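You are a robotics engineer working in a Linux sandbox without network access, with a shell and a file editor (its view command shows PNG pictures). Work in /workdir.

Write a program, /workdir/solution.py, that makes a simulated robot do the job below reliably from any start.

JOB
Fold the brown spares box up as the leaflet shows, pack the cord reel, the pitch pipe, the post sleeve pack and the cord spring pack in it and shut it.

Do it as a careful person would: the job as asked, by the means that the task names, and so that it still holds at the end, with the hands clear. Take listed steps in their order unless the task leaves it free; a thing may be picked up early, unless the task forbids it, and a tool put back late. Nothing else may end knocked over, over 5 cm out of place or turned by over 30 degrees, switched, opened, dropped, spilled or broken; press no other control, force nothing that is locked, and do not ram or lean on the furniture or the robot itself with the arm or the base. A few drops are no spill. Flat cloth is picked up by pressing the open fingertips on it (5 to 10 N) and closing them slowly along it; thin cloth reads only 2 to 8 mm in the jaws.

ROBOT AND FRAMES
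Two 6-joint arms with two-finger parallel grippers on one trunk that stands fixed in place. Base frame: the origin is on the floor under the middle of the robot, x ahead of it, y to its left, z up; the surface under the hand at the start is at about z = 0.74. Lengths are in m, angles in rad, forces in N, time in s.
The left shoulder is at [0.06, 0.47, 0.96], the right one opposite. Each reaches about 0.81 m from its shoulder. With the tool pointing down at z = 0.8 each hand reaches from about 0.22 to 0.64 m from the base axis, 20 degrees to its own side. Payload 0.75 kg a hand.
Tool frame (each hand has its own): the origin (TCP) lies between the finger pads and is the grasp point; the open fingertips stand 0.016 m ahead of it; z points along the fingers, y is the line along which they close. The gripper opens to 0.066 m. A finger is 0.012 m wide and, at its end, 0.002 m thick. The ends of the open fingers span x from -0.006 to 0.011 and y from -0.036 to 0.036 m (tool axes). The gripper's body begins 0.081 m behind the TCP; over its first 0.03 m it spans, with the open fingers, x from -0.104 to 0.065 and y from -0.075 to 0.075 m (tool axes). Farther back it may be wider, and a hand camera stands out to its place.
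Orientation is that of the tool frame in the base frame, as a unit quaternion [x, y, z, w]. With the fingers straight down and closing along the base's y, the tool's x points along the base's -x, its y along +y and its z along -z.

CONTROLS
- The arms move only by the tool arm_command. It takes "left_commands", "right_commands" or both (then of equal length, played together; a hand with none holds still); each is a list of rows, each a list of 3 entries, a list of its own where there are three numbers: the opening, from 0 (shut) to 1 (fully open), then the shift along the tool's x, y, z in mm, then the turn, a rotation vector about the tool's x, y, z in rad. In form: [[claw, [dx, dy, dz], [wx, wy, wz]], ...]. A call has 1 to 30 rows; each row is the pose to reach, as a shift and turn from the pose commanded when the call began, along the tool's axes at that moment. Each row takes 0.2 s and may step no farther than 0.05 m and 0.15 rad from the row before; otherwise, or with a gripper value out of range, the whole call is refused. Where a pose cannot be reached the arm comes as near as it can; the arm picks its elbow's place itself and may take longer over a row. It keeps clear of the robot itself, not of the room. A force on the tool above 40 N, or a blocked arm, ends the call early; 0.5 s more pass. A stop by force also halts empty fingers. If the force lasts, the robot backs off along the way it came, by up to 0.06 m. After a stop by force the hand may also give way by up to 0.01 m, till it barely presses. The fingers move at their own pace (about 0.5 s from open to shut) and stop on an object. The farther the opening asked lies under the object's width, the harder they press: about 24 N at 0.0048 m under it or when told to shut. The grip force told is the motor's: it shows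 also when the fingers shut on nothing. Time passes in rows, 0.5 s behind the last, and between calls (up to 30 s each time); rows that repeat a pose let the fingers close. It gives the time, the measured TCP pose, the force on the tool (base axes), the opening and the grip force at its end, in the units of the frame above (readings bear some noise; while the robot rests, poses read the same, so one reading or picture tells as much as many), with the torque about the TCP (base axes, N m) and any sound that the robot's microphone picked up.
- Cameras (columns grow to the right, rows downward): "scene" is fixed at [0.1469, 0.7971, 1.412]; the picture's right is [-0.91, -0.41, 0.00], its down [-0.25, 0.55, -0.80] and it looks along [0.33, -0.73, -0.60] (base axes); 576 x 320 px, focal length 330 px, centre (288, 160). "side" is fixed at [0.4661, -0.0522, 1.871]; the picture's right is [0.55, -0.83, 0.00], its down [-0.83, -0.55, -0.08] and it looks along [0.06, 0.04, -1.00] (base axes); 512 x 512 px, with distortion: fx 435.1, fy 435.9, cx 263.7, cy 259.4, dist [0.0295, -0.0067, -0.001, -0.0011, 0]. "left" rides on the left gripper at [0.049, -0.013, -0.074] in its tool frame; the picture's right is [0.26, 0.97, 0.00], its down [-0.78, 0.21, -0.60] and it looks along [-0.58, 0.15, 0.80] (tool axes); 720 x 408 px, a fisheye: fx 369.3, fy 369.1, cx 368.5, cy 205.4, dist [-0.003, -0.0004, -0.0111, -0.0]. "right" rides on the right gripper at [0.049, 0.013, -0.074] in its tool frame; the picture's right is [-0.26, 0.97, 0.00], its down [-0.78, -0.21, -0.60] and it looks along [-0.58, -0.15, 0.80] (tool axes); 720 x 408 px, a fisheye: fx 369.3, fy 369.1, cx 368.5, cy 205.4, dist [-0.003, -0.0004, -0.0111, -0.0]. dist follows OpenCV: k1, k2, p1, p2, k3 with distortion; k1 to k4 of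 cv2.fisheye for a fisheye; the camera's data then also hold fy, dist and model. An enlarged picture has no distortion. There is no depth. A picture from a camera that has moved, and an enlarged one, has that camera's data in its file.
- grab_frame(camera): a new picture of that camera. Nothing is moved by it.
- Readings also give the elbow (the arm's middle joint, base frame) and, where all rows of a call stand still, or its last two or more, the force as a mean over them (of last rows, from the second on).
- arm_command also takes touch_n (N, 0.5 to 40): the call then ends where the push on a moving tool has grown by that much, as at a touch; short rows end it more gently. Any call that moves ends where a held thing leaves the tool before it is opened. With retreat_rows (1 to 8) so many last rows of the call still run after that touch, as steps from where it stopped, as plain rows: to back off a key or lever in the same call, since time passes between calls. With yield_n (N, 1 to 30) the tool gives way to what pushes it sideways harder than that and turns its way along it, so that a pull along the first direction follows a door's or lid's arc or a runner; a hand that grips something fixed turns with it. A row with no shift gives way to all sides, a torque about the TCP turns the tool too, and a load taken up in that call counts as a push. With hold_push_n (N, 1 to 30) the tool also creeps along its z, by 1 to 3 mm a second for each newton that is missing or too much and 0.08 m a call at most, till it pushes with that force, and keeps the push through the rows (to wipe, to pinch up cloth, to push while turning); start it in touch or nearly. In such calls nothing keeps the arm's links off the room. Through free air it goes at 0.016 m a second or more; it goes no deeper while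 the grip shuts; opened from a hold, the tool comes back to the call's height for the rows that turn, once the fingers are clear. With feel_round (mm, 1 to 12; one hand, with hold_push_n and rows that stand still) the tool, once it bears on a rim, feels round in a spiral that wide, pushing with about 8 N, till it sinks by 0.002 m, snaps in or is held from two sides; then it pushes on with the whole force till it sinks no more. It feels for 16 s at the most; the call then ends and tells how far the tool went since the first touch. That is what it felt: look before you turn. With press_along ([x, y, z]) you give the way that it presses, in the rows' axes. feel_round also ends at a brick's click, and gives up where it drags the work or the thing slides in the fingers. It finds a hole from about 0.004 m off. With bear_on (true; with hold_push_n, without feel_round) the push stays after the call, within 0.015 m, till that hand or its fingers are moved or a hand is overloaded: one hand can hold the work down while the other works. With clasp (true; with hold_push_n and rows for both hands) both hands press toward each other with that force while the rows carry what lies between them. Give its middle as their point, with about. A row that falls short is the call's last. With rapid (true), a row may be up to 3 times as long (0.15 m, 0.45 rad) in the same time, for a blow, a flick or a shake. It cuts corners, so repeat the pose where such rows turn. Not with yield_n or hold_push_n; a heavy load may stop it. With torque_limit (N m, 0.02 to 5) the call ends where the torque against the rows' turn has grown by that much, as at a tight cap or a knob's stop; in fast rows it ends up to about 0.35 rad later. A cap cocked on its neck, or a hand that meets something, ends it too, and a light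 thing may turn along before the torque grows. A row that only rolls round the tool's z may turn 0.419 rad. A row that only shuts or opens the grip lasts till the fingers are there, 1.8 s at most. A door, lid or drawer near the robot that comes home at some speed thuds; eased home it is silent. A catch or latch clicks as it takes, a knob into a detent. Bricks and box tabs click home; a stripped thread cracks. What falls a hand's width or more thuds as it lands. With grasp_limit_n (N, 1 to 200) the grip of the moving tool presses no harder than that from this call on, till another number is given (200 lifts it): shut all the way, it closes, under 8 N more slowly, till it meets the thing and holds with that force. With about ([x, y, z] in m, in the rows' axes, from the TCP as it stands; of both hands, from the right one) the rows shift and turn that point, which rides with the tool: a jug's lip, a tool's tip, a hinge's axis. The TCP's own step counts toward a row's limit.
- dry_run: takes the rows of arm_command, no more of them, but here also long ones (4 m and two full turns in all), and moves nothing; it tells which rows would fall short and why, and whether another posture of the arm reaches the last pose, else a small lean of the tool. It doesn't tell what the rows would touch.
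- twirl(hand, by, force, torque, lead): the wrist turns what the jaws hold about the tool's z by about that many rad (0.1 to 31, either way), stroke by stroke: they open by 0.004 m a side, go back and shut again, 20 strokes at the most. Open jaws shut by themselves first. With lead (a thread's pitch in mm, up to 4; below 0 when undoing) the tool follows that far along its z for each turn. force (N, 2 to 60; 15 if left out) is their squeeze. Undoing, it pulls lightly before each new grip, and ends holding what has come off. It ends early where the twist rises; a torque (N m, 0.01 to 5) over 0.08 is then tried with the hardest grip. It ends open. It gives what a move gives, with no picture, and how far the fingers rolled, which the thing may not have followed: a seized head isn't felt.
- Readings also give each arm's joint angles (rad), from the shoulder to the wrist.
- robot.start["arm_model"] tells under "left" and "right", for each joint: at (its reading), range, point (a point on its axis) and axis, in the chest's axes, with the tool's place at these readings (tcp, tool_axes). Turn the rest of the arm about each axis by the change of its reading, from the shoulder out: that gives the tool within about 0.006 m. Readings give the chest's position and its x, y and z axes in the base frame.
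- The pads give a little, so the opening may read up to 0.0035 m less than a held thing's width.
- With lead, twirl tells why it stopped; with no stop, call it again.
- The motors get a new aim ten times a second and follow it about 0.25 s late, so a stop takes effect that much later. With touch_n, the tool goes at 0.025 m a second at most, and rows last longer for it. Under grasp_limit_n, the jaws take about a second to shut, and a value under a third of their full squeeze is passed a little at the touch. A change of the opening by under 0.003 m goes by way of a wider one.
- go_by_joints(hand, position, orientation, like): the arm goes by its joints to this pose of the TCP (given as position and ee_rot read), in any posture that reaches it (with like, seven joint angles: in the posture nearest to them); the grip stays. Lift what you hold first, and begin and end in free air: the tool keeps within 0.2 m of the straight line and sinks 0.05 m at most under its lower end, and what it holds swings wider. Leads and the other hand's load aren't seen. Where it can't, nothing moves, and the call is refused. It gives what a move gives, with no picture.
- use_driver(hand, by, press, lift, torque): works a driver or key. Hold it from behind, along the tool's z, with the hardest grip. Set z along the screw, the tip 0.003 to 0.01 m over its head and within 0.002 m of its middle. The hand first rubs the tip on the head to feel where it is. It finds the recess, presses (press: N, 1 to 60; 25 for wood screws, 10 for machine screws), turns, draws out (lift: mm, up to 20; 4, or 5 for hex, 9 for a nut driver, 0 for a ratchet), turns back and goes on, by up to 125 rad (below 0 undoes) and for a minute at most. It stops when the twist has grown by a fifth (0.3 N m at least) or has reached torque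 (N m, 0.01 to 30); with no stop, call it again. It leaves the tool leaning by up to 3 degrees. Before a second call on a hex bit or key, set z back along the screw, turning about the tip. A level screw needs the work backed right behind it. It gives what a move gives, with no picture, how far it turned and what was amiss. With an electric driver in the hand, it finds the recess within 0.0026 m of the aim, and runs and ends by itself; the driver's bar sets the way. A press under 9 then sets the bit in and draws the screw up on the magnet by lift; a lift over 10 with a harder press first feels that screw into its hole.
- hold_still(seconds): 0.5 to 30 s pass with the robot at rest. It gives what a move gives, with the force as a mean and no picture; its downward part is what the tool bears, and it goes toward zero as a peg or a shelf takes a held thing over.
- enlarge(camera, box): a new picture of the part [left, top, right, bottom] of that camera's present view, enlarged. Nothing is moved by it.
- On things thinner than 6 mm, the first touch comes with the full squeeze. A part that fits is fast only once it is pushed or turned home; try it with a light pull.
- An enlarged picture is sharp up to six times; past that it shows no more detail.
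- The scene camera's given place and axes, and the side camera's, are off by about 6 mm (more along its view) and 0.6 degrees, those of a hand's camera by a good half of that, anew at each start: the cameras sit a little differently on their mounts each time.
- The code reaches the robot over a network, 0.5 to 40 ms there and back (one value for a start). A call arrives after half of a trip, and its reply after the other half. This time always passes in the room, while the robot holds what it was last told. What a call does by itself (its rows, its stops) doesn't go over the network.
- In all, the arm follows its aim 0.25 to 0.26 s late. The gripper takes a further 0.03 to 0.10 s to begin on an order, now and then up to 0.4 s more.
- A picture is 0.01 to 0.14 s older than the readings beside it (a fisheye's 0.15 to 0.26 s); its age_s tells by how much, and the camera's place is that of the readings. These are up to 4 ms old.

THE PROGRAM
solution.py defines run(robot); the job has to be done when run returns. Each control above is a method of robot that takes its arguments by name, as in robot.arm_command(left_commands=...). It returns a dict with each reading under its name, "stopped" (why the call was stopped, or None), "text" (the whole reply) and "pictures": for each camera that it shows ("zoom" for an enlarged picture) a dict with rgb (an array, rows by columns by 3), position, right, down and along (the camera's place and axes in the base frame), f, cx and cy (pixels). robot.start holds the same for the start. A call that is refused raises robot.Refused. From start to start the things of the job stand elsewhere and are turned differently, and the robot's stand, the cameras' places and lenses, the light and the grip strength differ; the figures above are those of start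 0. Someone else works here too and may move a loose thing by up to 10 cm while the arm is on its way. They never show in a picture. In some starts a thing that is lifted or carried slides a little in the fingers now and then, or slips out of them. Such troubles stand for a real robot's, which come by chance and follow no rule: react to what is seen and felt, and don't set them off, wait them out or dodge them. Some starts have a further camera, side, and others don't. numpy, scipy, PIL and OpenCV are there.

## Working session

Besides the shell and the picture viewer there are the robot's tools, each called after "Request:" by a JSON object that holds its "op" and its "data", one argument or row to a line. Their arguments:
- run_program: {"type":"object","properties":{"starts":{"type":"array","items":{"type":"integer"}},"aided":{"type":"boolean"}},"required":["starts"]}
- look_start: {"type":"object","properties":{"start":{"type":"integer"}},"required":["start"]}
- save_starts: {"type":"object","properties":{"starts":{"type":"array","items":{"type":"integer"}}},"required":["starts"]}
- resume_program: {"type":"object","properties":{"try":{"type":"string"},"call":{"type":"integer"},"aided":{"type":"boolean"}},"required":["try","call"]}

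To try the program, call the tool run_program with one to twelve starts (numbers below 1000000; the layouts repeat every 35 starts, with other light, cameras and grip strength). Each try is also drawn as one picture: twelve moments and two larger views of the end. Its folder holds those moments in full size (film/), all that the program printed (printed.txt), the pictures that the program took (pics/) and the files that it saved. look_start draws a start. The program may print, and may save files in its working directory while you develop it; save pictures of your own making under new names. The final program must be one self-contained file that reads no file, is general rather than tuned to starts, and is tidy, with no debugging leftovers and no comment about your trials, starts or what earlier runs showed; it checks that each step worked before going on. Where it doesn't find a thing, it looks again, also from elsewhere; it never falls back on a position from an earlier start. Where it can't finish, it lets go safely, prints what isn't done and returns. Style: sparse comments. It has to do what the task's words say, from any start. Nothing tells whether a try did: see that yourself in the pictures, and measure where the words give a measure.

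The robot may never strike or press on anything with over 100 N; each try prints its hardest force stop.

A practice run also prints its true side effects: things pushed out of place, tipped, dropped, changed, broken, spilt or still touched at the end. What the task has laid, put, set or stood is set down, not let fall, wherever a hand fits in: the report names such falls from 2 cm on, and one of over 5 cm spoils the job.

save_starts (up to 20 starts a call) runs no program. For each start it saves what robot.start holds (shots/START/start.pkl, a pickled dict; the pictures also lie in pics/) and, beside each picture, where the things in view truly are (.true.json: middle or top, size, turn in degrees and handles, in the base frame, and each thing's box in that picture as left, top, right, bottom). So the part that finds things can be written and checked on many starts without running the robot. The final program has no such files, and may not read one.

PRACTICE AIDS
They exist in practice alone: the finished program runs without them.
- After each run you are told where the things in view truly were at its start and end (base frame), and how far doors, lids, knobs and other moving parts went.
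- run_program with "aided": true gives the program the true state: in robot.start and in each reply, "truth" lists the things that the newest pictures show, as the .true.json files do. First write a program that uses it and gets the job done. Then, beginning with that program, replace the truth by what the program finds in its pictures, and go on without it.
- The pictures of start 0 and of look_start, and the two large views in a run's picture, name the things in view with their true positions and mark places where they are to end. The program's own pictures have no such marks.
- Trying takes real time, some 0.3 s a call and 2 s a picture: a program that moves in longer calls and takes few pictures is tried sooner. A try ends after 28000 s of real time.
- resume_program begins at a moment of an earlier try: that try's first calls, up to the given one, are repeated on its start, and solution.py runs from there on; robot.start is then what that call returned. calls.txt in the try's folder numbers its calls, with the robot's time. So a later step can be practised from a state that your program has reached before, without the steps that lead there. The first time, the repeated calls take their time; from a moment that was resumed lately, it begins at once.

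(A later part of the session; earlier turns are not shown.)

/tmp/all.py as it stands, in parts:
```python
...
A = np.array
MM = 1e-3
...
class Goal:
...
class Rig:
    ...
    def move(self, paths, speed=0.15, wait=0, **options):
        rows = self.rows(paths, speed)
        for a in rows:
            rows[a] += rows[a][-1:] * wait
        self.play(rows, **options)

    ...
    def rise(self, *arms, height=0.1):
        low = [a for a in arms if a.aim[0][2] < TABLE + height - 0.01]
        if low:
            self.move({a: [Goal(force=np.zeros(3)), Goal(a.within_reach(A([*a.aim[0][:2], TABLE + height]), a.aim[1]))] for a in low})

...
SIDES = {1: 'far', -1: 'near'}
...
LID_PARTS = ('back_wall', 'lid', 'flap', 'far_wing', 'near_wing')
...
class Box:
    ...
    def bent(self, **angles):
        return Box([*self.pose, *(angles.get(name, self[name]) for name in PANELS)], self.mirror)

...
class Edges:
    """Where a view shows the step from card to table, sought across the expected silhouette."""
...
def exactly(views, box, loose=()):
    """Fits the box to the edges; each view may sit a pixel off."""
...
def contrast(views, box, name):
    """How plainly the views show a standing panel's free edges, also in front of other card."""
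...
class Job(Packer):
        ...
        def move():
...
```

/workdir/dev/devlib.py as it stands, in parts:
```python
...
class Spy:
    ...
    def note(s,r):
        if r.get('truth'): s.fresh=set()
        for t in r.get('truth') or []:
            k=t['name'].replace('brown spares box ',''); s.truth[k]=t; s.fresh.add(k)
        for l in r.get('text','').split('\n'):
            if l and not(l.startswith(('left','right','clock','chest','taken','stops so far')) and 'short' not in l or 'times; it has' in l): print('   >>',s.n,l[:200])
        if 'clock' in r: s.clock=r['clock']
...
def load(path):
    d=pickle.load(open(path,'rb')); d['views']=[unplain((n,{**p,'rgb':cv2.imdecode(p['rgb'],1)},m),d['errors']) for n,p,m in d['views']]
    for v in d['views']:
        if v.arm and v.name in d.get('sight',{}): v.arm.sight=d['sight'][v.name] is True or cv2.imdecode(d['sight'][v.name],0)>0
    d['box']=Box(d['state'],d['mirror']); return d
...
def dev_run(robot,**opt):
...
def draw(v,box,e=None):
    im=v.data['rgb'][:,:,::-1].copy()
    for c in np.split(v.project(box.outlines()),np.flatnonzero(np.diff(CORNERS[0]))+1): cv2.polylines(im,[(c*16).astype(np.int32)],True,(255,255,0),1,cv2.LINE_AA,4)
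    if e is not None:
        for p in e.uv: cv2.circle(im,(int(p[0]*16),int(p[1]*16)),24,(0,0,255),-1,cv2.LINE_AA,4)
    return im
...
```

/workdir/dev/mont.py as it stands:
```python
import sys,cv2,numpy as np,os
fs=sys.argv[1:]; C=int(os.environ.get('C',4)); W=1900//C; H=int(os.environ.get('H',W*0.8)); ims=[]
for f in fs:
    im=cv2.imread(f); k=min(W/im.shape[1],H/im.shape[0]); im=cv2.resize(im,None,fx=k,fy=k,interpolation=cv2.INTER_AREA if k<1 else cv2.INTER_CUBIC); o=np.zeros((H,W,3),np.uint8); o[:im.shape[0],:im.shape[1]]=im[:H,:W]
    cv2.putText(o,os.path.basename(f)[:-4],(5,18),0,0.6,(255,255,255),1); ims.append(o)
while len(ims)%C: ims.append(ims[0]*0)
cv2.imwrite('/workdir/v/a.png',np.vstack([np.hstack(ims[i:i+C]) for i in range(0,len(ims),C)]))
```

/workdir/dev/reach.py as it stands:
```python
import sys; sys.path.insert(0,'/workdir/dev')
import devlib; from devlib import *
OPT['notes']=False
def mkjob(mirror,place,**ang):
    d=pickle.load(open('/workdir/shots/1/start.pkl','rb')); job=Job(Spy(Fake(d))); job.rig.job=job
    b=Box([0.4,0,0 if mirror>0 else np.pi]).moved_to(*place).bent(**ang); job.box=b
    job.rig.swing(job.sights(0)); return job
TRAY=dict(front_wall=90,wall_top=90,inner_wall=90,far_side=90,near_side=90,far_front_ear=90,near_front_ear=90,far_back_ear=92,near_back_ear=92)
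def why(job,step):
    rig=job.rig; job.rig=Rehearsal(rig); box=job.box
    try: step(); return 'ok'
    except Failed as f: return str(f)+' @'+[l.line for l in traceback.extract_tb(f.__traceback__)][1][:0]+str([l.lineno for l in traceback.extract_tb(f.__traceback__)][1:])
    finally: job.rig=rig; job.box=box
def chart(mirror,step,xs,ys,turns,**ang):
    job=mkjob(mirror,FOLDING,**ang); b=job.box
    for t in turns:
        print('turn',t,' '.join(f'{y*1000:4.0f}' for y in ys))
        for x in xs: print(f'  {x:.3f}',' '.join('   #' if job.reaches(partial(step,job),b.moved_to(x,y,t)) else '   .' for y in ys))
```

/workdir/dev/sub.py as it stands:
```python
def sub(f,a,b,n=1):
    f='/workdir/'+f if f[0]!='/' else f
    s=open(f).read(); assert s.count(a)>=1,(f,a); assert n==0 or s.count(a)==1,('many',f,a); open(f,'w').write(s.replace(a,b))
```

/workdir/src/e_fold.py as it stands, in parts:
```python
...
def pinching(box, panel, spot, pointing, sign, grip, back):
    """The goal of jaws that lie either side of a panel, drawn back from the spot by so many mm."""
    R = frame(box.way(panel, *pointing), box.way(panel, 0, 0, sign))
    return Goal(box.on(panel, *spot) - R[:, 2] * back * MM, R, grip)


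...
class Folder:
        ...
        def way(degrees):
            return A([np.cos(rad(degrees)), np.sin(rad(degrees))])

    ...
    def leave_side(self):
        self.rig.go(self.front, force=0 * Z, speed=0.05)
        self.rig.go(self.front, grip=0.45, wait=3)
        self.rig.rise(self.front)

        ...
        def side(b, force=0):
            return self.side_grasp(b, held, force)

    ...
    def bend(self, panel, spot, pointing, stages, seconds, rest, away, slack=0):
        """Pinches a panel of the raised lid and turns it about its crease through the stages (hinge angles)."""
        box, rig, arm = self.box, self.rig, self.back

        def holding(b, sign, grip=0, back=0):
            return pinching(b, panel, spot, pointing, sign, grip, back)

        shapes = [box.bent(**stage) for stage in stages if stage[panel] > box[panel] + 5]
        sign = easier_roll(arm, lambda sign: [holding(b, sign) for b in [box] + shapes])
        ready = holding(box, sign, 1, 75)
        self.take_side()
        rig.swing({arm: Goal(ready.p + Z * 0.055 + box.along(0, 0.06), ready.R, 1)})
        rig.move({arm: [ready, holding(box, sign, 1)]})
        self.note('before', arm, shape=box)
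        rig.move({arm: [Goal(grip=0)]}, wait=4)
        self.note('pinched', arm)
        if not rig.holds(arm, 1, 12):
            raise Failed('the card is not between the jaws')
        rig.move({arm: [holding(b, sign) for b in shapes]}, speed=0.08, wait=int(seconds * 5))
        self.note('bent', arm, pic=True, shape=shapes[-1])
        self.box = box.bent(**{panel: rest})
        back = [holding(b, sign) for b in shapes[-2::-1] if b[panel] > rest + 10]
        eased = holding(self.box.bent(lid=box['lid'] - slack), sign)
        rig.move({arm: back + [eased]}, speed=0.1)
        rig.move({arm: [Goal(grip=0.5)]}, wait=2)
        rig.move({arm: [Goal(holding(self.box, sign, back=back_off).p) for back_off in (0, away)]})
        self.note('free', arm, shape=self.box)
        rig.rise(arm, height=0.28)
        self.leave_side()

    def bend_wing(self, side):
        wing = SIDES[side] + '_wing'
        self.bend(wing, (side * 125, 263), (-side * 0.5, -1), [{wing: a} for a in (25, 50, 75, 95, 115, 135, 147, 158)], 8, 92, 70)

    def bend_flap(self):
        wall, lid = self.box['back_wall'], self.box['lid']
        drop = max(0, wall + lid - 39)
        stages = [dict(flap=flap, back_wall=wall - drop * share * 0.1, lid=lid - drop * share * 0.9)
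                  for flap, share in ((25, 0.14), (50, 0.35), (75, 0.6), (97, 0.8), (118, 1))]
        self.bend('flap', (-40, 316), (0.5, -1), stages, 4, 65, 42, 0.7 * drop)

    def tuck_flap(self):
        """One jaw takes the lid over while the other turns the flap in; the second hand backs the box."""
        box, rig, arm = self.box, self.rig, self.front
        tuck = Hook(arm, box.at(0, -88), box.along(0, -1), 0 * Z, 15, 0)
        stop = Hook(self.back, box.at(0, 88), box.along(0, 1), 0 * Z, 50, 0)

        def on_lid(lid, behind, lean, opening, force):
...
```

```bash
cd /workdir && cat > build.sh <<'EOF'
# build.sh: the self-contained program from src
cat src/*.py | grep -v '^ *self\.note\|^ *self\.score = ' > final.py && python3 -m py_compile final.py && python3 -m pyflakes final.py 2>/dev/null; grep -n "note" final.py; wc -l final.py
EOF
chmod +x build.sh; ./build.sh; sed -n 295,320p src/d_view.py; sed -n 1,45p dev/devlib.py; ls runs | tail -8; cat runs/083_start2/log.txt | cut -c1-220
```

```text
1746 final.py
            for v, votes, origin in patches:
                uv = np.round((v.project(corners) - origin) * 16).astype(np.int32)
                for outline in cv2.convexHull(uv.reshape(-1, 2)), uv[1]:
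                    total += np.sum(votes * cv2.fillConvexPoly(np.zeros(votes.shape, np.uint8), outline, 1, shift=4))
            return total

        seeds = [A([*p[:2], yaw]) for yaw in ([0] if self.round else rad(np.arange(0, 180, 20)))]
        x = max(seeds, key=covered)
        steps = [rot_z(x[2] + a)[:, 0] * 0.004 for a in rad([0, 90, 45, 135])] + [Z * 0.14] * (not self.round)
        x = climb(covered, x, A(steps), 4)[0]
        self.p, self.yaw = A([*x[:2], TABLE]), x[2]
        return True


COLOURS = {
    'black': lambda v: (v.bright < 1.15) & (v.warm > 0.1) & (v.warm < 0.4) & (np.abs(v.yellow + 0.18) < 0.2) & ~v.table,
    'red': lambda v: (v.warm > 0.8) | (v.warm > 0.45) & (v.yellow < -0.05),
    'yellow': lambda v: (v.yellow > 0.45) & (v.warm > 0.15) & (v.warm < 0.6) & (v.bright > 0.6),
    'blue': lambda v: (v.yellow < -0.4) & (v.warm < 0.1) & (v.bright > 0.45),
}
ITEMS = [('cord reel', (50, 50, 22), 'black'), ('pitch pipe', (53, 53, 18), 'red'),
         ('post sleeve pack', (70, 42, 20), 'yellow'), ('cord spring pack', (62, 36, 18), 'blue')]


import glob,sys,pickle,time,os,traceback
SRC=os.environ.get('SRC','/workdir/src')
exec(compile(''.join(open(f).read() for f in sorted(glob.glob(SRC+'/*.py'))),'/tmp/all.py','exec'))
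from scipy.spatial import cKDTree
np.set_printoptions(precision=4,suppress=True,linewidth=200)
OPT=dict(trust=False,pics=False,notes=True,stop=None,skip=0)
def r1(v,n=1): return str(np.round(A(v,float),n).tolist()).replace(',','')
class Spy:
    def __init__(s,robot,n=0): s.r=robot; s.start=robot.start; s.Refused=robot.Refused; s.n=n; s.truth={}; s.fresh=set(); s.clock=0; s.note(robot.start)
    def note(s,r):
        if r.get('truth'): s.fresh=set()
        for t in r.get('truth') or []:
            k=t['name'].replace('brown spares box ',''); s.truth[k]=t; s.fresh.add(k)
        for l in r.get('text','').split('\n'):
            if l and not(l.startswith(('left','right','clock','chest','taken','stops so far')) and 'short' not in l or 'times; it has' in l): print('   >>',s.n,l[:200])
        if 'clock' in r: s.clock=r['clock']
    def __getattr__(s,name):
        def f(**k):
            s.n+=1; r=getattr(s.r,name)(**k); s.note(r); return r
        return f
LONG={'right side':'side','left side':'side','right front ear':'front_ear','left front ear':'front_ear','right back ear':'back_ear','left back ear':'back_ear','front wall':'front_wall','wall top':'wall_top','inner wall':'inner_wall','back wall':'back_wall','lid':'lid','lid flap':'flap','right lid wing':'wing','left lid wing':'wing'}
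def short(n): return ''.join(w[0] for w in n.split('_')).upper() if '_' in n and n not in('front_wall','far_wing') else {'front_wall':'FRONT','far_wing':'FWG'}.get(n,n)
def true_angles(rig,mirror,fresh=True):
    out={}
    for k,t in rig.robot.truth.items():
        if k in LONG and(not fresh or k in rig.robot.fresh):
            pre=('far_' if(mirror>0)==k.startswith('right') else 'near_') if k.startswith(('left','right')) else ''
            out[pre+LONG[k]]=t['now']
    return out
def true_pose(rig):
    T=rig.robot.truth; t=T['brown spares box']; yaw=rad(t['yaw'])
    ks=[k for k in('lid flap','lid','back wall','front wall') if k in rig.robot.fresh and abs(T[k]['pivot'][2]-0.7415)<0.002]
    if ks:
        k=ks[0]; d=(A(T[k]['pivot'])-t['centre'])*(-1 if k=='front wall' else 1); y2=np.arctan2(d[1],d[0])-np.pi/2
        if abs(wrap(y2-yaw))<rad(0.8): yaw+=np.clip(wrap(y2-yaw),-rad(0.5),rad(0.5))
    return A([*t['centre'][:2],yaw])
def aided(rig): return 'brown spares box' in getattr(rig.robot,'truth',{})
def pose_err(rig,box):
    e=box.pose-true_pose(rig); e[2]=wrap(e[2]); return e*[1000,1000,57.3]
def plain(v): return(v.name,{k:x for k,x in v.data.items()},None if v.arm is None else v.motors)
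def unplain(p,errors):
    arm=None
    if p[2] is not None: arm=Arm(p[0]); arm.motors=p[2]
    return View(p[1],p[0],arm,errors[p[0]])
def dump(self,kind,views,**extra):
078_start4
078_start6
078_start7
079_start1
080_start1
081_start1
082_start4
083_start2
resumed /workdir/runs/078_start2/state_0641.pkl
    [651] near: misfit 0.003 shift [2.1 2.0 0.3] 23
    [653] behind: p [-1.0 155.0 38.0] err [-1.1 4.0 -5.4] F [2.0 -1.0 -5.0] w 0.0 N 26 lid=19 BW=50 NW=83 d[6.7 0.4 -0.4]
    [655] 52 32: p [1.0 122.0 59.0] err [1.0 0.3 0.2] F [-4.0 4.0 4.0] w 0.0 N 26 lid=21 BW=57 d[6.7 0.4 -0.4]
    [657] 68 37: p [0.0 105.0 63.0] err [0.0 1.9 -2.6] F [-2.0 4.0 -1.0] w 0.0 N 26 lid=22 BW=70 d[6.7 0.4 -0.3]
    [659] 85 41: p [-0.0 83.0 65.0] err [-0.5 0.3 -1.7] F [-4.0 7.0 4.0] w 0.0 N 26 lid=22 BW=89 d[6.7 0.4 -0.3]
    [661] 90 45: p [-0.0 77.0 64.0] err [-0.2 2.6 -2.5] F [-3.0 10.0 6.0] w 0.0 N 26 lid=34 BW=91 d[6.7 0.4 -0.3]
    [663] 90 54: p [1.0 74.0 62.0] err [1.2 6.5 -5.8] F [-5.0 16.0 7.0] w 0.0 N 26 lid=40 BW=91 FBE=98 NBE=98 d[8.7 2.4 -0.3]
    [665] 90 62: p [5.0 68.0 63.0] err [5.0 11.2 -7.0] F [-6.0 23.0 9.0] w 0.0 N 26 lid=39 BW=91 FBE=111 NBE=112 d[12.7 6.4 -0.3]
    [670] above: p [1.0 -47.0 146.0] err [1.1 -0.5 0.1] F [-2.0 -3.0 2.0] w 36.7 N 0 lid=17 flap=109 NW=82 d[10.7 24.4 0.1]
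    [672] caught: p [-2.0 -62.0 103.0] err [-1.8 1.9 -0.5] F [3.0 2.0 5.0] w 37.0 N 0 lid=27 BW=73 flap=100 NW=82 d[12.7 38.4 0.1]
    [674] backed: p [-0.0 88.0 46.0] err [-0.0 1.4 -0.5] F [-4.0 4.0 5.0] w 0.0 N 26 lid=31 BW=70 flap=98 d[12.7 38.4 0.1]
    [676] 70 85: p [-1.0 -50.0 100.0] err [-1.3 6.1 3.2] F [-8.0 -8.0 3.0] w 37.0 N 0 lid=33 BW=66 flap=99 NW=82 d[12.7 38.4 0.1]
    [678] 70 106: p [-2.0 -43.0 100.0] err [-1.6 7.7 4.7] F [-8.0 -8.0 2.0] w 37.0 N 0 lid=33 BW=64 flap=101 NW=82 d[12.7 38.4 0.1]
    [680] 75 108: p [-3.0 -43.0 86.0] err [-3.0 10.5 2.6] F [9.0 8.0 1.0] w 37.0 N 0 lid=37 BW=63 flap=109 d[12.7 38.4 0.1]
    [682] 80.5 104: p [-3.0 -48.0 73.0] err [-3.2 8.4 2.6] F [9.0 7.0 0.0] w 37.0 N 0 lid=43 BW=64 d[12.7 38.4 0.1]
    [686] deep: p [-3.0 -50.0 71.0] err [-2.9 6.9 1.3] F [7.0 5.0 0.0] w 37.0 N 0 lid=43 BW=64 d[12.7 38.4 0.1]
    [687] stop: p [1.0 83.0 48.0] err [0.5 -4.1 1.4] F [-2.0 3.0 3.0] w 0.0 N 26 lid=43 BW=64 d[12.7 38.4 0.1]
    [689] eased: p [-3.0 -62.0 64.0] err [-3.3 -0.5 -6.6] F [4.0 5.0 -2.0] w 37.0 N 0 lid=23 BW=54 d[12.7 38.4 0.1]
    [690] stop: p [2.0 84.0 48.0] err [2.1 -3.0 1.3] F [-0.0 0.0 2.0] w 0.0 N 26 lid=23 BW=54 d[12.7 38.4 0.1]
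    [692] turned: p [-2.0 -66.0 64.0] err [-2.3 -1.8 -6.4] F [-9.0 -9.0 0.0] w 37.0 N 0 lid=23 BW=54 d[12.7 38.4 0.1]
    [696] pressed: p [-0.0 -61.0 54.0] err [-0.3 0.7 -0.8] F [-5.0 -5.0 1.0] w 37.0 N 0 lid=23 BW=54 d[12.7 38.4 0.1]
    [698] free: p [-2.0 -61.0 74.0] err [-1.8 -1.9 -4.7] F [0.0 -0.0 -4.0] w 37.0 N 0 lid=23 BW=49 d[12.7 38.4 0.1]
halted t=1030 real=1559
```

```bash
cd /workdir && for d in runs/07[5-9]* runs/08[01]*; do echo "== $d"; grep -h "fit.*\(NW\|FWG\)" $d/log.txt | sed 's/fit.*err \[[^]]*\]//; s/n=.*//' | cut -c1-150; done; ls runs/083_start2/pics | tail -50 | tr '\n' ' '
```

```text
== runs/075_start18
== runs/076_start5
== runs/077_start1
== runs/077_start10
  [414] t=620  BW=45 lid=24(25) flap=-25(-20) FWG=89(90) 
  [440] t=667  BW=40 lid=24(24) flap=-3(-0) NW=89(91) 
== runs/077_start2
  [464] t=692  BW=41 lid=11(13) flap=1(-1) FWG=89(90) 
  [490] t=739  BW=38 lid=11(13) flap=-5(-5) NW=91(86) 
== runs/077_start3
== runs/078_start1
== runs/078_start2
  [458] t=699  BW=44 lid=16(18) flap=2(-0) FWG=89(90) 
  [485] t=750  BW=42 lid=15(18) flap=-10(-13) NW=94(89) 
  [529] t=817  BW=37 lid=12(15) flap=65(62) NW=94(83) 
  [544] t=839  NW=94(83) 
  [567] t=870  NW=94(83) 
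  [590] t=901  NW=94(83) 
  [608] t=925  NW=94(83) 
  [627] t=950  NW=94(83) 
  [641] t=974  NW=94(83) 
  [683] t=1037  BW=31(45) lid=41(24) flap=88(64) NW=94(82) 
  [725] t=1102  BW=43 lid=28(24) flap=88(78) NW=94(82) 
== runs/078_start3
== runs/078_start4
== runs/078_start6
  [518] t=744  BW=45 lid=20(22) flap=-12(-15) FWG=90(91) 
  [541] t=791  BW=42 lid=20(22) flap=2(1) NW=97(91) 
  [566] t=828  BW=38 lid=18(20) flap=67(62) NW=97(91) 
  [581] t=850  NW=97(91) 
  [602] t=879  NW=97(91) 
  [622] t=907  NW=97(91) 
  [643] t=935  NW=97(91) 
  [666] t=964  NW=97(91) 
  [683] t=989  NW=97(91) 
== runs/078_start7
  [411] t=639  BW=49 lid=24(29) flap=-6(-6) FWG=91(90) 
  [425] t=653  BW=50 lid=23(29) flap=-5(-6) NW=-1(0) 
  [448] t=702  BW=45 lid=24(28) flap=0(1) NW=98(90) 
  [470] t=737  BW=40 lid=22(25) flap=64(62) NW=98(90) 
  [487] t=762  NW=98(90) 
  [511] t=794  NW=98(90) 
  [534] t=824  NW=98(90) 
  [553] t=859  NW=98(90) 
  [580] t=898  NW=98(90) 
  [595] t=923  NW=98(90) 
== runs/079_start1
== runs/080_start1
== runs/081_start1
  [423] t=630  BW=36 lid=23(26) flap=-21(-24) FWG=90(91) 
  [453] t=680  BW=34 lid=22(25) flap=1(-1) NW=100(91) 
  [482] t=717  BW=29 lid=16(19) flap=64(64) NW=100(91) 
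  [500] t=742  NW=100(91) 
696_zoom.json 696_zoom.png 705_left.json 705_left.png 706_right.json 706_right.png 708_zoom.json 708_zoom.png 710_scene.json 710_scene.png 712_scene.json 712_scene.png 714_scene.json 714_scene.png 716_scene.json 716_scene.png 718_scene.json 718_scene.png 720_scene.json 720_scene.png 725_zoom.json 725_zoom.png 727_zoom.json 727_zoom.png 729_scene.json 729_scene.png 731_scene.json 731_scene.png 733_scene.json 733_scene.png 735_scene.json 735_scene.png 737_scene.json 737_scene.png 741_zoom.json 741_zoom.png 742_scene.json 742_scene.png 744_zoom.json 744_zoom.png 745_scene.json 745_scene.png 747_zoom.json 747_zoom.png 751_zoom.json 751_zoom.png 753_zoom.json 753_zoom.png 
```

```bash
cd /workdir && sed -n '/t=750/,/t=817/p' runs/078_start2/log.txt | cut -c1-170; ls runs/078_start2/ | tr '\n' ' '; C=3 python3 dev/mont.py runs/083_start2/pics/71[468]_scene.png runs/083_start2/pics/720_scene.png runs/083_start2/pics/708_zoom.png runs/083_start2/pics/725_zoom.png
```

```text
  [485] t=750 fit [366.9 -17.5 169.6] err [-6.1 0.5 0.1] BW=42 lid=15(18) flap=-10(-13) NW=94(89) n=459/548 mis=0.002
[485] t=750 real=1481 moving the box into reach
    [492] near: misfit 0.002 shift [1.0 0.4 -0.2] 9
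    [493] side taken: p [97.0 -35.0 29.0] err [0.1 0.6 0.3] F [-5.0 -2.0 3.0] w 1.9 N 33 
  [502] t=770 fit [367.8 1.7 161.8] err [-5.2 -0.3 -0.2]  n=454/516 mis=0.002
[502] t=770 real=1511 folding the flap in
    [509] near: misfit 0.002 shift [1.3 1.0 -0.4] 12
    [510] side taken: p [97.0 -35.0 28.0] err [0.8 0.6 -0.5] F [-15.0 -5.0 1.0] w 1.9 N 33 
    [514] before: p [-42.0 223.0 185.0] err [-1.7 0.1 1.1] F [-1.0 6.0 -0.0] w 65.9 N 0 
    [515] pinched: p [-41.0 221.0 185.0] err [-0.8 -2.1 1.2] F [-0.0 3.0 1.0] w 1.9 N 33 
    [517] bent: p [-40.0 235.0 143.0] err [-0.2 -2.6 0.2] F [-0.0 6.0 2.0] w 1.9 N 33 
    [520] free: p [-58.0 185.0 216.0] err [0.4 0.5 -1.5] F [1.0 9.0 -2.0] w 32.7 N 0 
  [529] t=817 fit [368.7 0.0 162.2] err [-5.3 -1.0 0.5] BW=37 lid=12(15) flap=65(62) NW=94(83) n=426/510 mis=0.002
cal_0033.pk cal_0153.pk calls.txt film film.png fit_0100.pk fit_0117.pk fit_0134.pk fit_0175.pk fit_0191.pk fit_0213.pk fit_0231.pk fit_0249.pk fit_0266.pk fit_0287.pk fit_0317.pk fit_0326.pk fit_0345.pk fit_0365.pk fit_0389.pk fit_0414.pk fit_0431.pk fit_0458.pk fit_0485.pk fit_0502.pk fit_0529.pk fit_0544.pk fit_0567.pk fit_0590.pk fit_0608.pk fit_0627.pk fit_0641.pk fit_0683.pk fit_0725.pk item_0036.pk item_0050.pk item_0063.pk item_0546.pk item_0569.pk item_0592.pk item_0610.pk log.txt near_0085.pk near_0106.pk near_0124.pk near_0161.pk near_0181.pk near_0199.pk near_0221.pk near_0239.pk near_0255.pk near_0275.pk near_0294.pk near_0320.pk near_0333.pk near_0353.pk near_0370.pk near_0399.pk near_0421.pk near_0438.pk near_0465.pk near_0492.pk near_0509.pk near_0534.pk near_0631.pk near_0651.pk near_0691.pk near_0728.pk pics printed.txt settle.txt solution.py state_0033.pkl state_0047.pkl state_0061.pkl state_0079.pkl state_0100.pkl state_0117.pkl state_0153.pkl state_0175.pkl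 state_0191.pkl state_0213.pkl state_0231.pkl state_0249.pkl state_0266.pkl state_0287.pkl state_0317.pkl state_0326.pkl state_0345.pkl state_0365.pkl state_0389.pkl state_0414.pkl state_0431.pkl state_0458.pkl state_0485.pkl state_0502.pkl state_0529.pkl state_0544.pkl state_0567.pkl state_0590.pkl state_0608.pkl state_0627.pkl state_0641.pkl state_0683.pkl state_0725.pkl 
```

View /workdir/v/a.png

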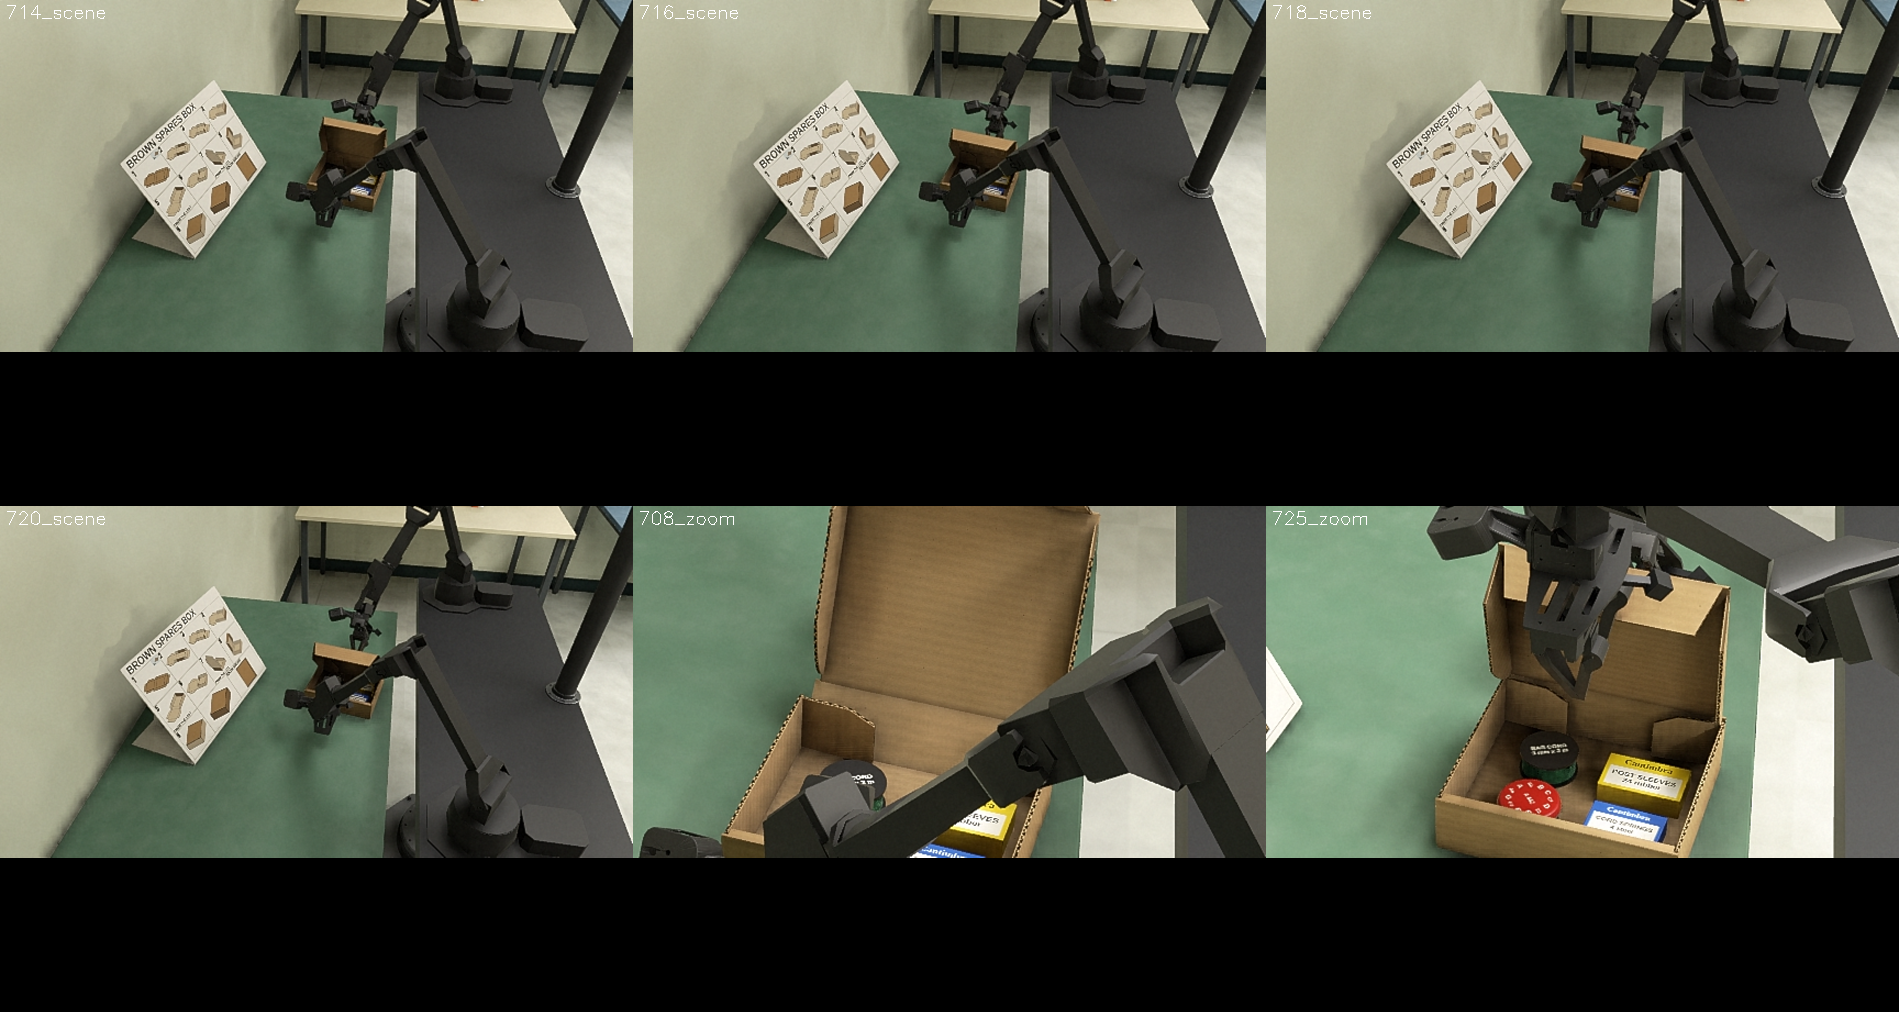

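```bash
cd /workdir
cat > /tmp/t.py <<'EOF'
import sys; sys.path.insert(0,'/workdir/dev')
from devlib import *
for f in sorted(glob.glob('/workdir/runs/0[78][0-9]_*/fit_*.pk')):
    if int(f.split('/')[3][:3])<77: continue
    if int(f[-7:-3])<380: continue
    d=pickle.load(open(f,'rb'))
    if not any(k in d['todo'] for k in('wing','flap')): continue
    d=load(f); b=d['box']; V=d['views']; out=[]
    for n in('far_wing','near_wing'):
        if b[n]<45: continue
        angles=np.arange(60.,121,2); sc=A([contrast(V,b.bent(**{n:a}),n) for a in angles])
        b2,_=exactly(V,b.bent(**{n:90}),(*LID_PARTS[:3],n))
        out.append(f"{n} fit {b[n]:.0f} refit {b2[n]:.0f} contrast {angles[sc.argmax()]:.0f} true {d['old'].get(n,-1):.0f}")
    print(f[14:],out)
EOF
python3 /tmp/t.py
```

```text
077_start10/fit_0414.pk ['far_wing fit 89 refit 89 contrast 90 true 90']
077_start10/fit_0440.pk ['far_wing fit 89 refit 89 contrast 90 true 90', 'near_wing fit 89 refit 89 contrast 98 true 91']
077_start10/fit_0464.pk ['far_wing fit 89 refit 87 contrast 88 true 90', 'near_wing fit 89 refit 88 contrast 98 true 91']
077_start2/fit_0464.pk ['far_wing fit 89 refit 89 contrast 90 true 90']
077_start2/fit_0490.pk ['far_wing fit 89 refit 88 contrast 90 true 90', 'near_wing fit 91 refit 96 contrast 94 true 86']
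077_start2/fit_0529.pk ['far_wing fit 89 refit 89 contrast 90 true 90', 'near_wing fit 91 refit 92 contrast 92 true 86']
078_start2/fit_0458.pk ['far_wing fit 89 refit 89 contrast 90 true 90']
078_start2/fit_0485.pk ['far_wing fit 89 refit 88 contrast 90 true 90', 'near_wing fit 94 refit 94 contrast 96 true 89']
078_start2/fit_0529.pk ['far_wing fit 89 refit 89 contrast 92 true 90', 'near_wing fit 94 refit 89 contrast 106 true 83']
078_start6/fit_0518.pk ['far_wing fit 90 refit 90 contrast 88 true 91']
078_start6/fit_0541.pk ['far_wing fit 90 refit 90 contrast 88 true 91', 'near_wing fit 97 refit 94 contrast 98 true 91']
078_start6/fit_0566.pk ['far_wing fit 90 refit 89 contrast 88 true 91', 'near_wing fit 97 refit 94 contrast 118 true 91']
078_start7/fit_0411.pk ['far_wing fit 91 refit 91 contrast 90 true 90']
078_start7/fit_0425.pk ['far_wing fit 91 refit 91 contrast 90 true 90']
078_start7/fit_0448.pk ['far_wing fit 91 refit 91 contrast 90 true 90', 'near_wing fit 98 refit 95 contrast 100 true 90']
078_start7/fit_0470.pk ['far_wing fit 91 refit 90 contrast 90 true 90', 'near_wing fit 98 refit 95 contrast 94 true 90']
081_start1/fit_0423.pk ['far_wing fit 90 refit 90 contrast 86 true 91']
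081_start1/fit_0453.pk ['far_wing fit 90 refit 90 contrast 86 true 91', 'near_wing fit 100 refit 98 contrast 92 true 91']
081_start1/fit_0482.pk ['far_wing fit 90 refit 89 contrast 90 true 91', 'near_wing fit 100 refit 93 contrast 92 true 91']
```

```bash
cd /workdir && cat > /tmp/t.py <<'EOF'
import sys; sys.path.insert(0,'/workdir/dev')
from devlib import *
k=0
for f in ['/workdir/runs/078_start2/fit_0485.pk','/workdir/runs/081_start1/fit_0453.pk']:
    d=load(f); b=d['box'].bent(near_wing=d['old']['near_wing'])
    for v in d['views']:
        cv2.imwrite(f'/tmp/w{k}.png',draw(v,b,Edges(v,b,6))); k+=1
EOF
python3 /tmp/t.py; C=3 python3 dev/mont.py /tmp/w[0-5].png
```

```text
(no output)
```

View /workdir/v/a.png

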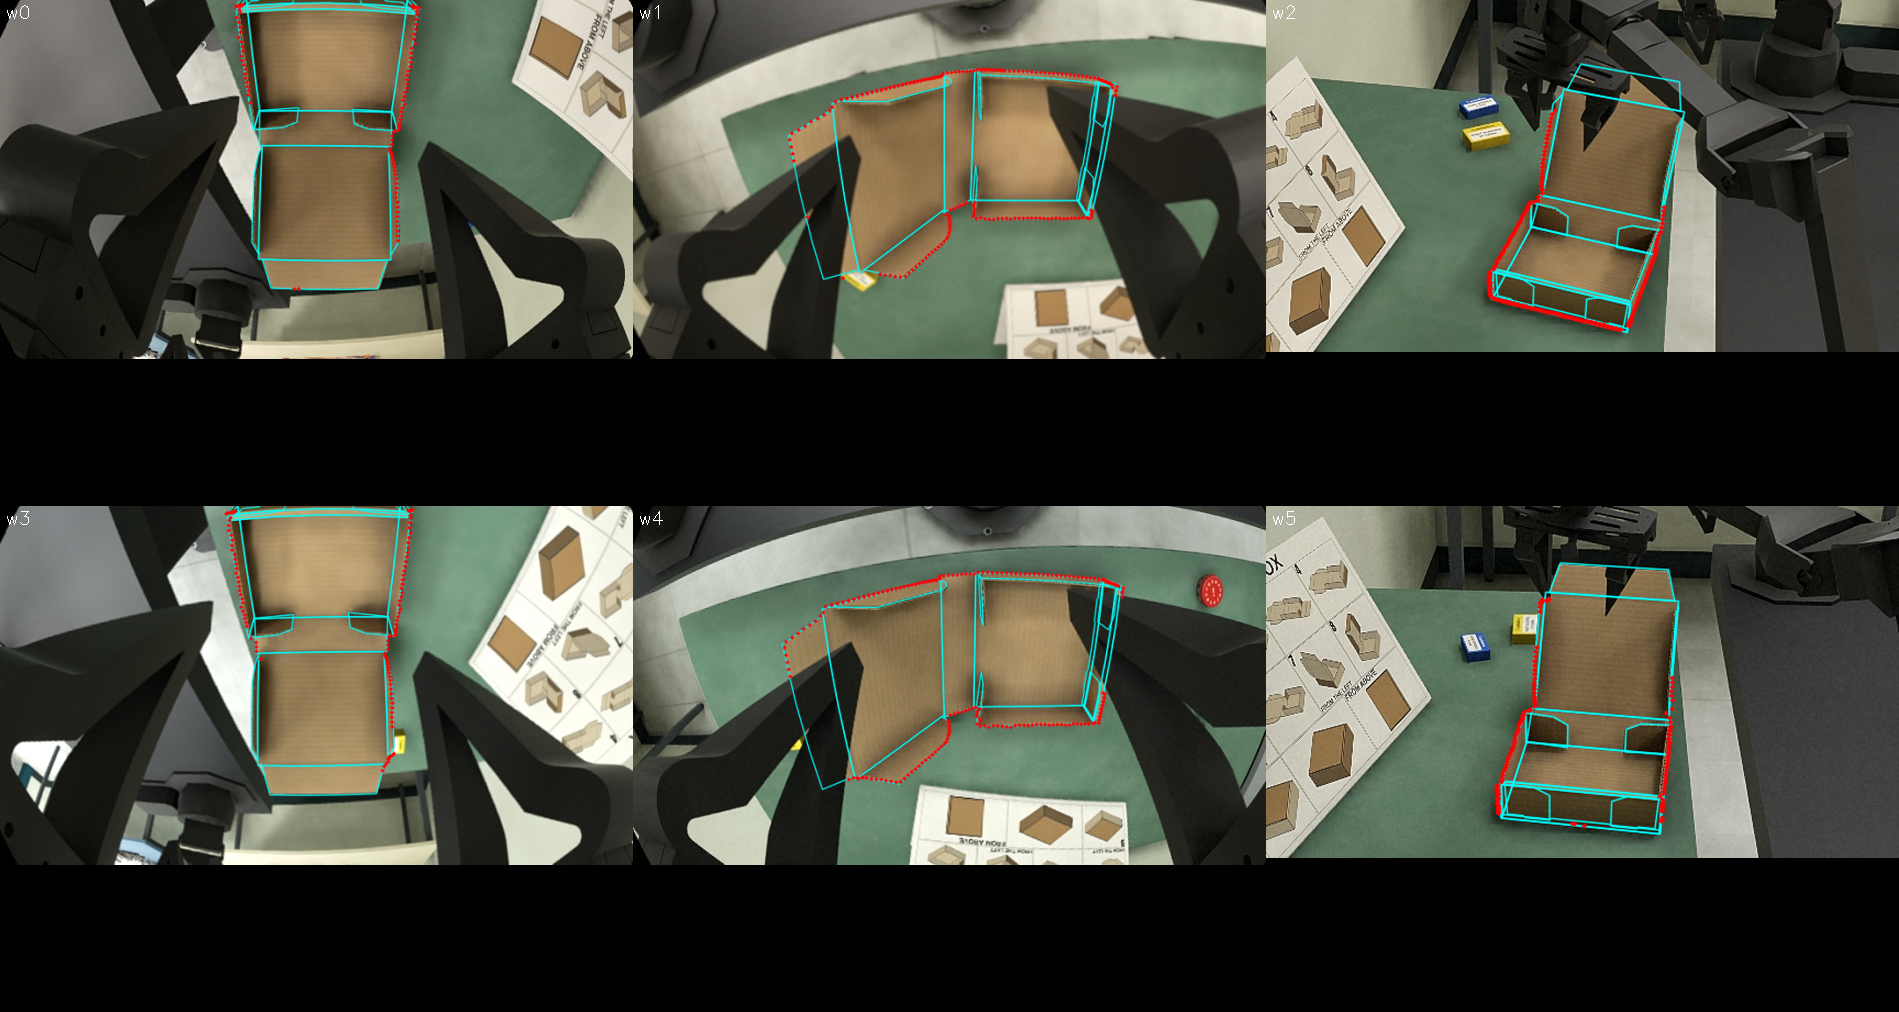

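```bash
cd /workdir && cp -r src dev/old/src_083 && cat > /tmp/e.py <<'EOF'
import sys; sys.path.insert(0,'/workdir/dev')
from sub import sub
f='/workdir/src/e_fold.py'
sub(f,"""        self.note('free', arm, shape=self.box)
        rig.rise(arm, height=0.28)
        self.leave_side()

    def bend_wing(self, side):
        wing = SIDES[side] + '_wing'
        self.bend(wing, (side * 125, 263), (-side * 0.5, -1), [{wing: a} for a in (25, 50, 75, 95, 115, 135, 147, 158)], 8, 92, 70)
""","""        self.note('free', arm, shape=self.box)
        return sign

    def bend_wing(self, side):
        \"\"\"Turns a wing in and then pinches it against the lid. Left short of square, it would land on the side.\"\"\"
        rig, arm, wing, pointing = self.rig, self.back, SIDES[side] + '_wing', (-side * 0.5, -1)
        sign = self.bend(wing, (side * 125, 263), pointing, [{wing: a} for a in (25, 50, 75, 95, 115, 135, 152)], 2, 84, 60)

        def astride(x, opening, behind, back=0):
            goal = pinching(self.box, 'lid', (side * x, 254), pointing, sign, opening / 66, back)
            return Goal(goal.p + self.box.way('lid', 0, 0, 1) * (opening / 2 - behind) * MM, goal.R, goal.grip)

        rig.move({arm: [astride(118, 46, 12, 70), astride(118, 46, 12)]})
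        self.note('beside', arm, pic=True)
        rig.move({arm: [astride(84, 46, 12), astride(72, 36, 6), astride(70, 22, 3), astride(70, 10, 1.5)]}, speed=0.06, wait=25)
        self.note('flat', arm, pic=True)
        rig.move({arm: [astride(70, 24, 4), astride(72, 40, 8), astride(90, 50, 12), astride(112, 50, 12), astride(112, 50, 12, 60)]}, speed=0.1)
        self.box = self.box.bent(**{wing: 96})
        rig.rise(arm, height=0.28)
        self.leave_side()
""")
sub(f,"""4, 65, 42, 0.7 * drop)
""","""4, 65, 42, 0.7 * drop)
        self.rig.rise(self.back, height=0.28)
        self.leave_side()
""")
EOF
python3 /tmp/e.py; cat src/*.py > /tmp/all.py; cat > /tmp/t.py <<'EOF'
import sys; sys.path.insert(0,'/workdir/dev')
from reach import *
for m in(1,-1):
  for name,step in(('far',lambda j:j.bend_wing(1)),('near',lambda j:j.bend_wing(-1))):
    print(m,name); chart(m,step,[0.36,0.373,0.385],[-0.034,-0.014,0.006],[-15,-7,1],**TRAY,back_wall=40,lid=20,flap=-10)
EOF
python3 /tmp/t.py; cat dev/fakerun.py | head -40; grep -n "^\[" runs/081_start1/log.txt | head -20
```

```text
1 far
turn -15  -34  -14    6
  0.360    #    #    #
  0.373    #    #    #
  0.385    .    #    #
turn -7  -34  -14    6
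  0.360    #    #    #
  0.373    #    #    #
  0.385    #    #    #
turn 1  -34  -14    6
  0.360    .    .    .
  0.373    .    .    .
  0.385    .    .    .
1 near
turn -15  -34  -14    6
  0.360    #    #    #
  0.373    #    #    #
  0.385    .    #    #
turn -7  -34  -14    6
  0.360    #    #    #
  0.373    #    #    #
  0.385    #    #    #
turn 1  -34  -14    6
  0.360    .    .    .
  0.373    .    .    .
  0.385    .    .    .
-1 far
turn -15  -34  -14    6
  0.360    #    #    #
  0.373    #    #    #
  0.385    .    #    #
turn -7  -34  -14    6
  0.360    #    #    #
  0.373    #    #    #
  0.385    #    #    #
turn 1  -34  -14    6
  0.360    .    .    .
  0.373    .    .    .
  0.385    .    .    .
-1 near
turn -15  -34  -14    6
  0.360    #    #    #
  0.373    #    #    #
  0.385    .    #    #
turn -7  -34  -14    6
  0.360    #    #    #
  0.373    #    #    #
  0.385    #    #    #
turn 1  -34  -14    6
  0.360    .    .    .
  0.373    .    .    .
  0.385    .    .    .
"""kinematic dry run of the whole job on saved layouts: fakerun.py starts... [-v]"""
import sys; sys.path.insert(0,'/workdir/dev')
import devlib; from devlib import *
L=pickle.load(open('/workdir/dev/layouts.pkl','rb'))
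Rig.play=devlib._watched; Rig.swing=devlib._swung; OPT['notes']=False
Rig.settle=Rig.make_up=lambda *a,**k:None; Rig.look=Rig.overview=lambda *a,**k:None
Folder.approach=lambda s,g,height=0.1:s.rig.travel(g,height)
Packer.check_grip=Packer.note_item=lambda *a,**k:None
devlib.calibrate=lambda views,box,errors,reaches:(box,errors,np.zeros(999)); devlib.roughly=lambda v,b,*a:b; devlib.misfit=lambda *a:0
devlib.exactly=lambda v,b,*a:(b,np.zeros(999)); devlib.plainest=lambda v,b,e,x:b[e]; Job.note_cal=Job.note_fit=lambda *a,**k:None
devlib.past_fingers=lambda v:True; Rig.look=Rig.overview=lambda s,*a:type('V',(),dict(arm=None))
Item.find=lambda s,v:s.p is not None; Item.lies_there=lambda s,v:True
_pt=Folder.press_tabs
def pt(s): _pt(s); s.rig.clicks=2; _pt(s)
Folder.press_tabs=pt
for s in [int(a) for a in sys.argv[1:] if a[0]!='-']:
    d=pickle.load(open(f'/workdir/shots/{s}/start.pkl','rb')); b=L[s]['brown spares box']
    job=Job(Spy(Fake(d))); job.rig.job=job
    devlib.find_box=lambda v,box:Box([*b['centre'][:2],rad(b['yaw'])])
    V=[View(d['pictures'][c],c,None,np.zeros(6)) for c in('scene','side')]
    def fa(views,shows,h=0):
        m=np.any([sample(shows(v),v.project(GRID+Z*h)) for v in V],0).astype(np.uint8)
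        n,lab,st,_=cv2.connectedComponentsWithStats(cv2.morphologyEx(m,cv2.MORPH_OPEN,np.ones((5,5))))
        pts=np.argwhere(np.isin(lab,np.flatnonzero(st[:,4]>400)[1:]))[:,::-1].astype(np.int32); return cv2.fillConvexPoly(m*0,cv2.convexHull(pts),1)>0
    devlib.from_above=fa
    for i in job.items: i.p=A([*L[s][i.name]['centre'][:2],TABLE]); i.yaw=rad(L[s][i.name]['yaw'])
    print('start',s)
    _carry=Packer.__dict__.get('_c',Packer.carry); Packer._c=_carry
    def carry(self,item,plan,*a):
        arm,R,route,turn=plan(); to=route[-1]; print('     ',item.name,r1(item.p[:2],2),'->',r1(to[:2],2),'lean %.0f tilt %.0f turn %.0f'%(np.degrees(np.arccos(-R[2,2])),np.degrees(np.arcsin(R[2,1])),np.degrees(turn))); _carry(self,item,plan,*a)
    Packer.carry=carry
    _dn=Packer.__dict__.get('_d',Packer.draw_near); Packer._d=_dn
    def dn(self,item):
        p=item.p; print('      DRAW',item.name); _dn(self,item); item.p=A([*self.by_nearness(type('I',(),dict(p=p)))[0].aim[0][:2],TABLE])
    Packer.draw_near=dn
    try:
        if '-p' in sys.argv: job.begin(); job.box=job.box.bent(front_wall=90,wall_top=90,inner_wall=90,far_side=90,near_side=90,back_wall=35,lid=27,flap=60,far_wing=90,near_wing=90).moved_to(*PACKING); job.pack()
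        else: job.work()
        checkpoint(job,'END')
    except Failed as f: print('FAILED',job.todo,f); traceback.print_exc(limit=-4)
2:[332] t=501 real=2 moving the box into reach
6:[348] t=522 real=30 raising the back wall and the lid
20:[392] t=583 real=133 folding the far wing in
28:[423] t=630 real=214 folding the near wing in
36:[453] t=680 real=288 folding the flap in
44:[482] t=717 real=351 moving the box into reach
48:[500] t=742 real=388 packing the cord reel
```

```bash
cd /workdir && cat > solution.py <<'EOF'
import sys; sys.path.insert(0,'/workdir/dev')
from devlib import *
def run(robot): dev_run(robot,trust=False,pics=True,notes=True)
EOF
grep -n "^\[4[0-9][0-9]\]" runs/078_start2/log.txt; grep -n "t=65[0-9]\|t=66[0-9]" runs/078_start2/log.txt | head; awk '$1>=425 && $1<=436' runs/078_start2/calls.txt | cut -c1-80
```

```text
180:[414] t=629 real=1264 moving the box into reach
184:[431] t=650 real=1302 folding the far wing in
192:[458] t=699 real=1392 folding the near wing in
200:[485] t=750 real=1481 moving the box into reach
183:  [431] t=650 fit [367.6 -19.1 170.1] err [-6.4 -0.1 -0.0]  n=402/478 mis=0.002
184:[431] t=650 real=1302 folding the far wing in
425 644.2 s arm_command
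426 646.6 s arm_command
427 648.1 s arm_command
428 650.2 s arm_command
429 650.2 s grab_frame
430 650.3 s grab_frame
431 650.4 s enlarge
432 653.7 s arm_command
433 654.9 s arm_command
434 655.8 s arm_command
435 656.8 s arm_command
436 657.7 s arm_command
```

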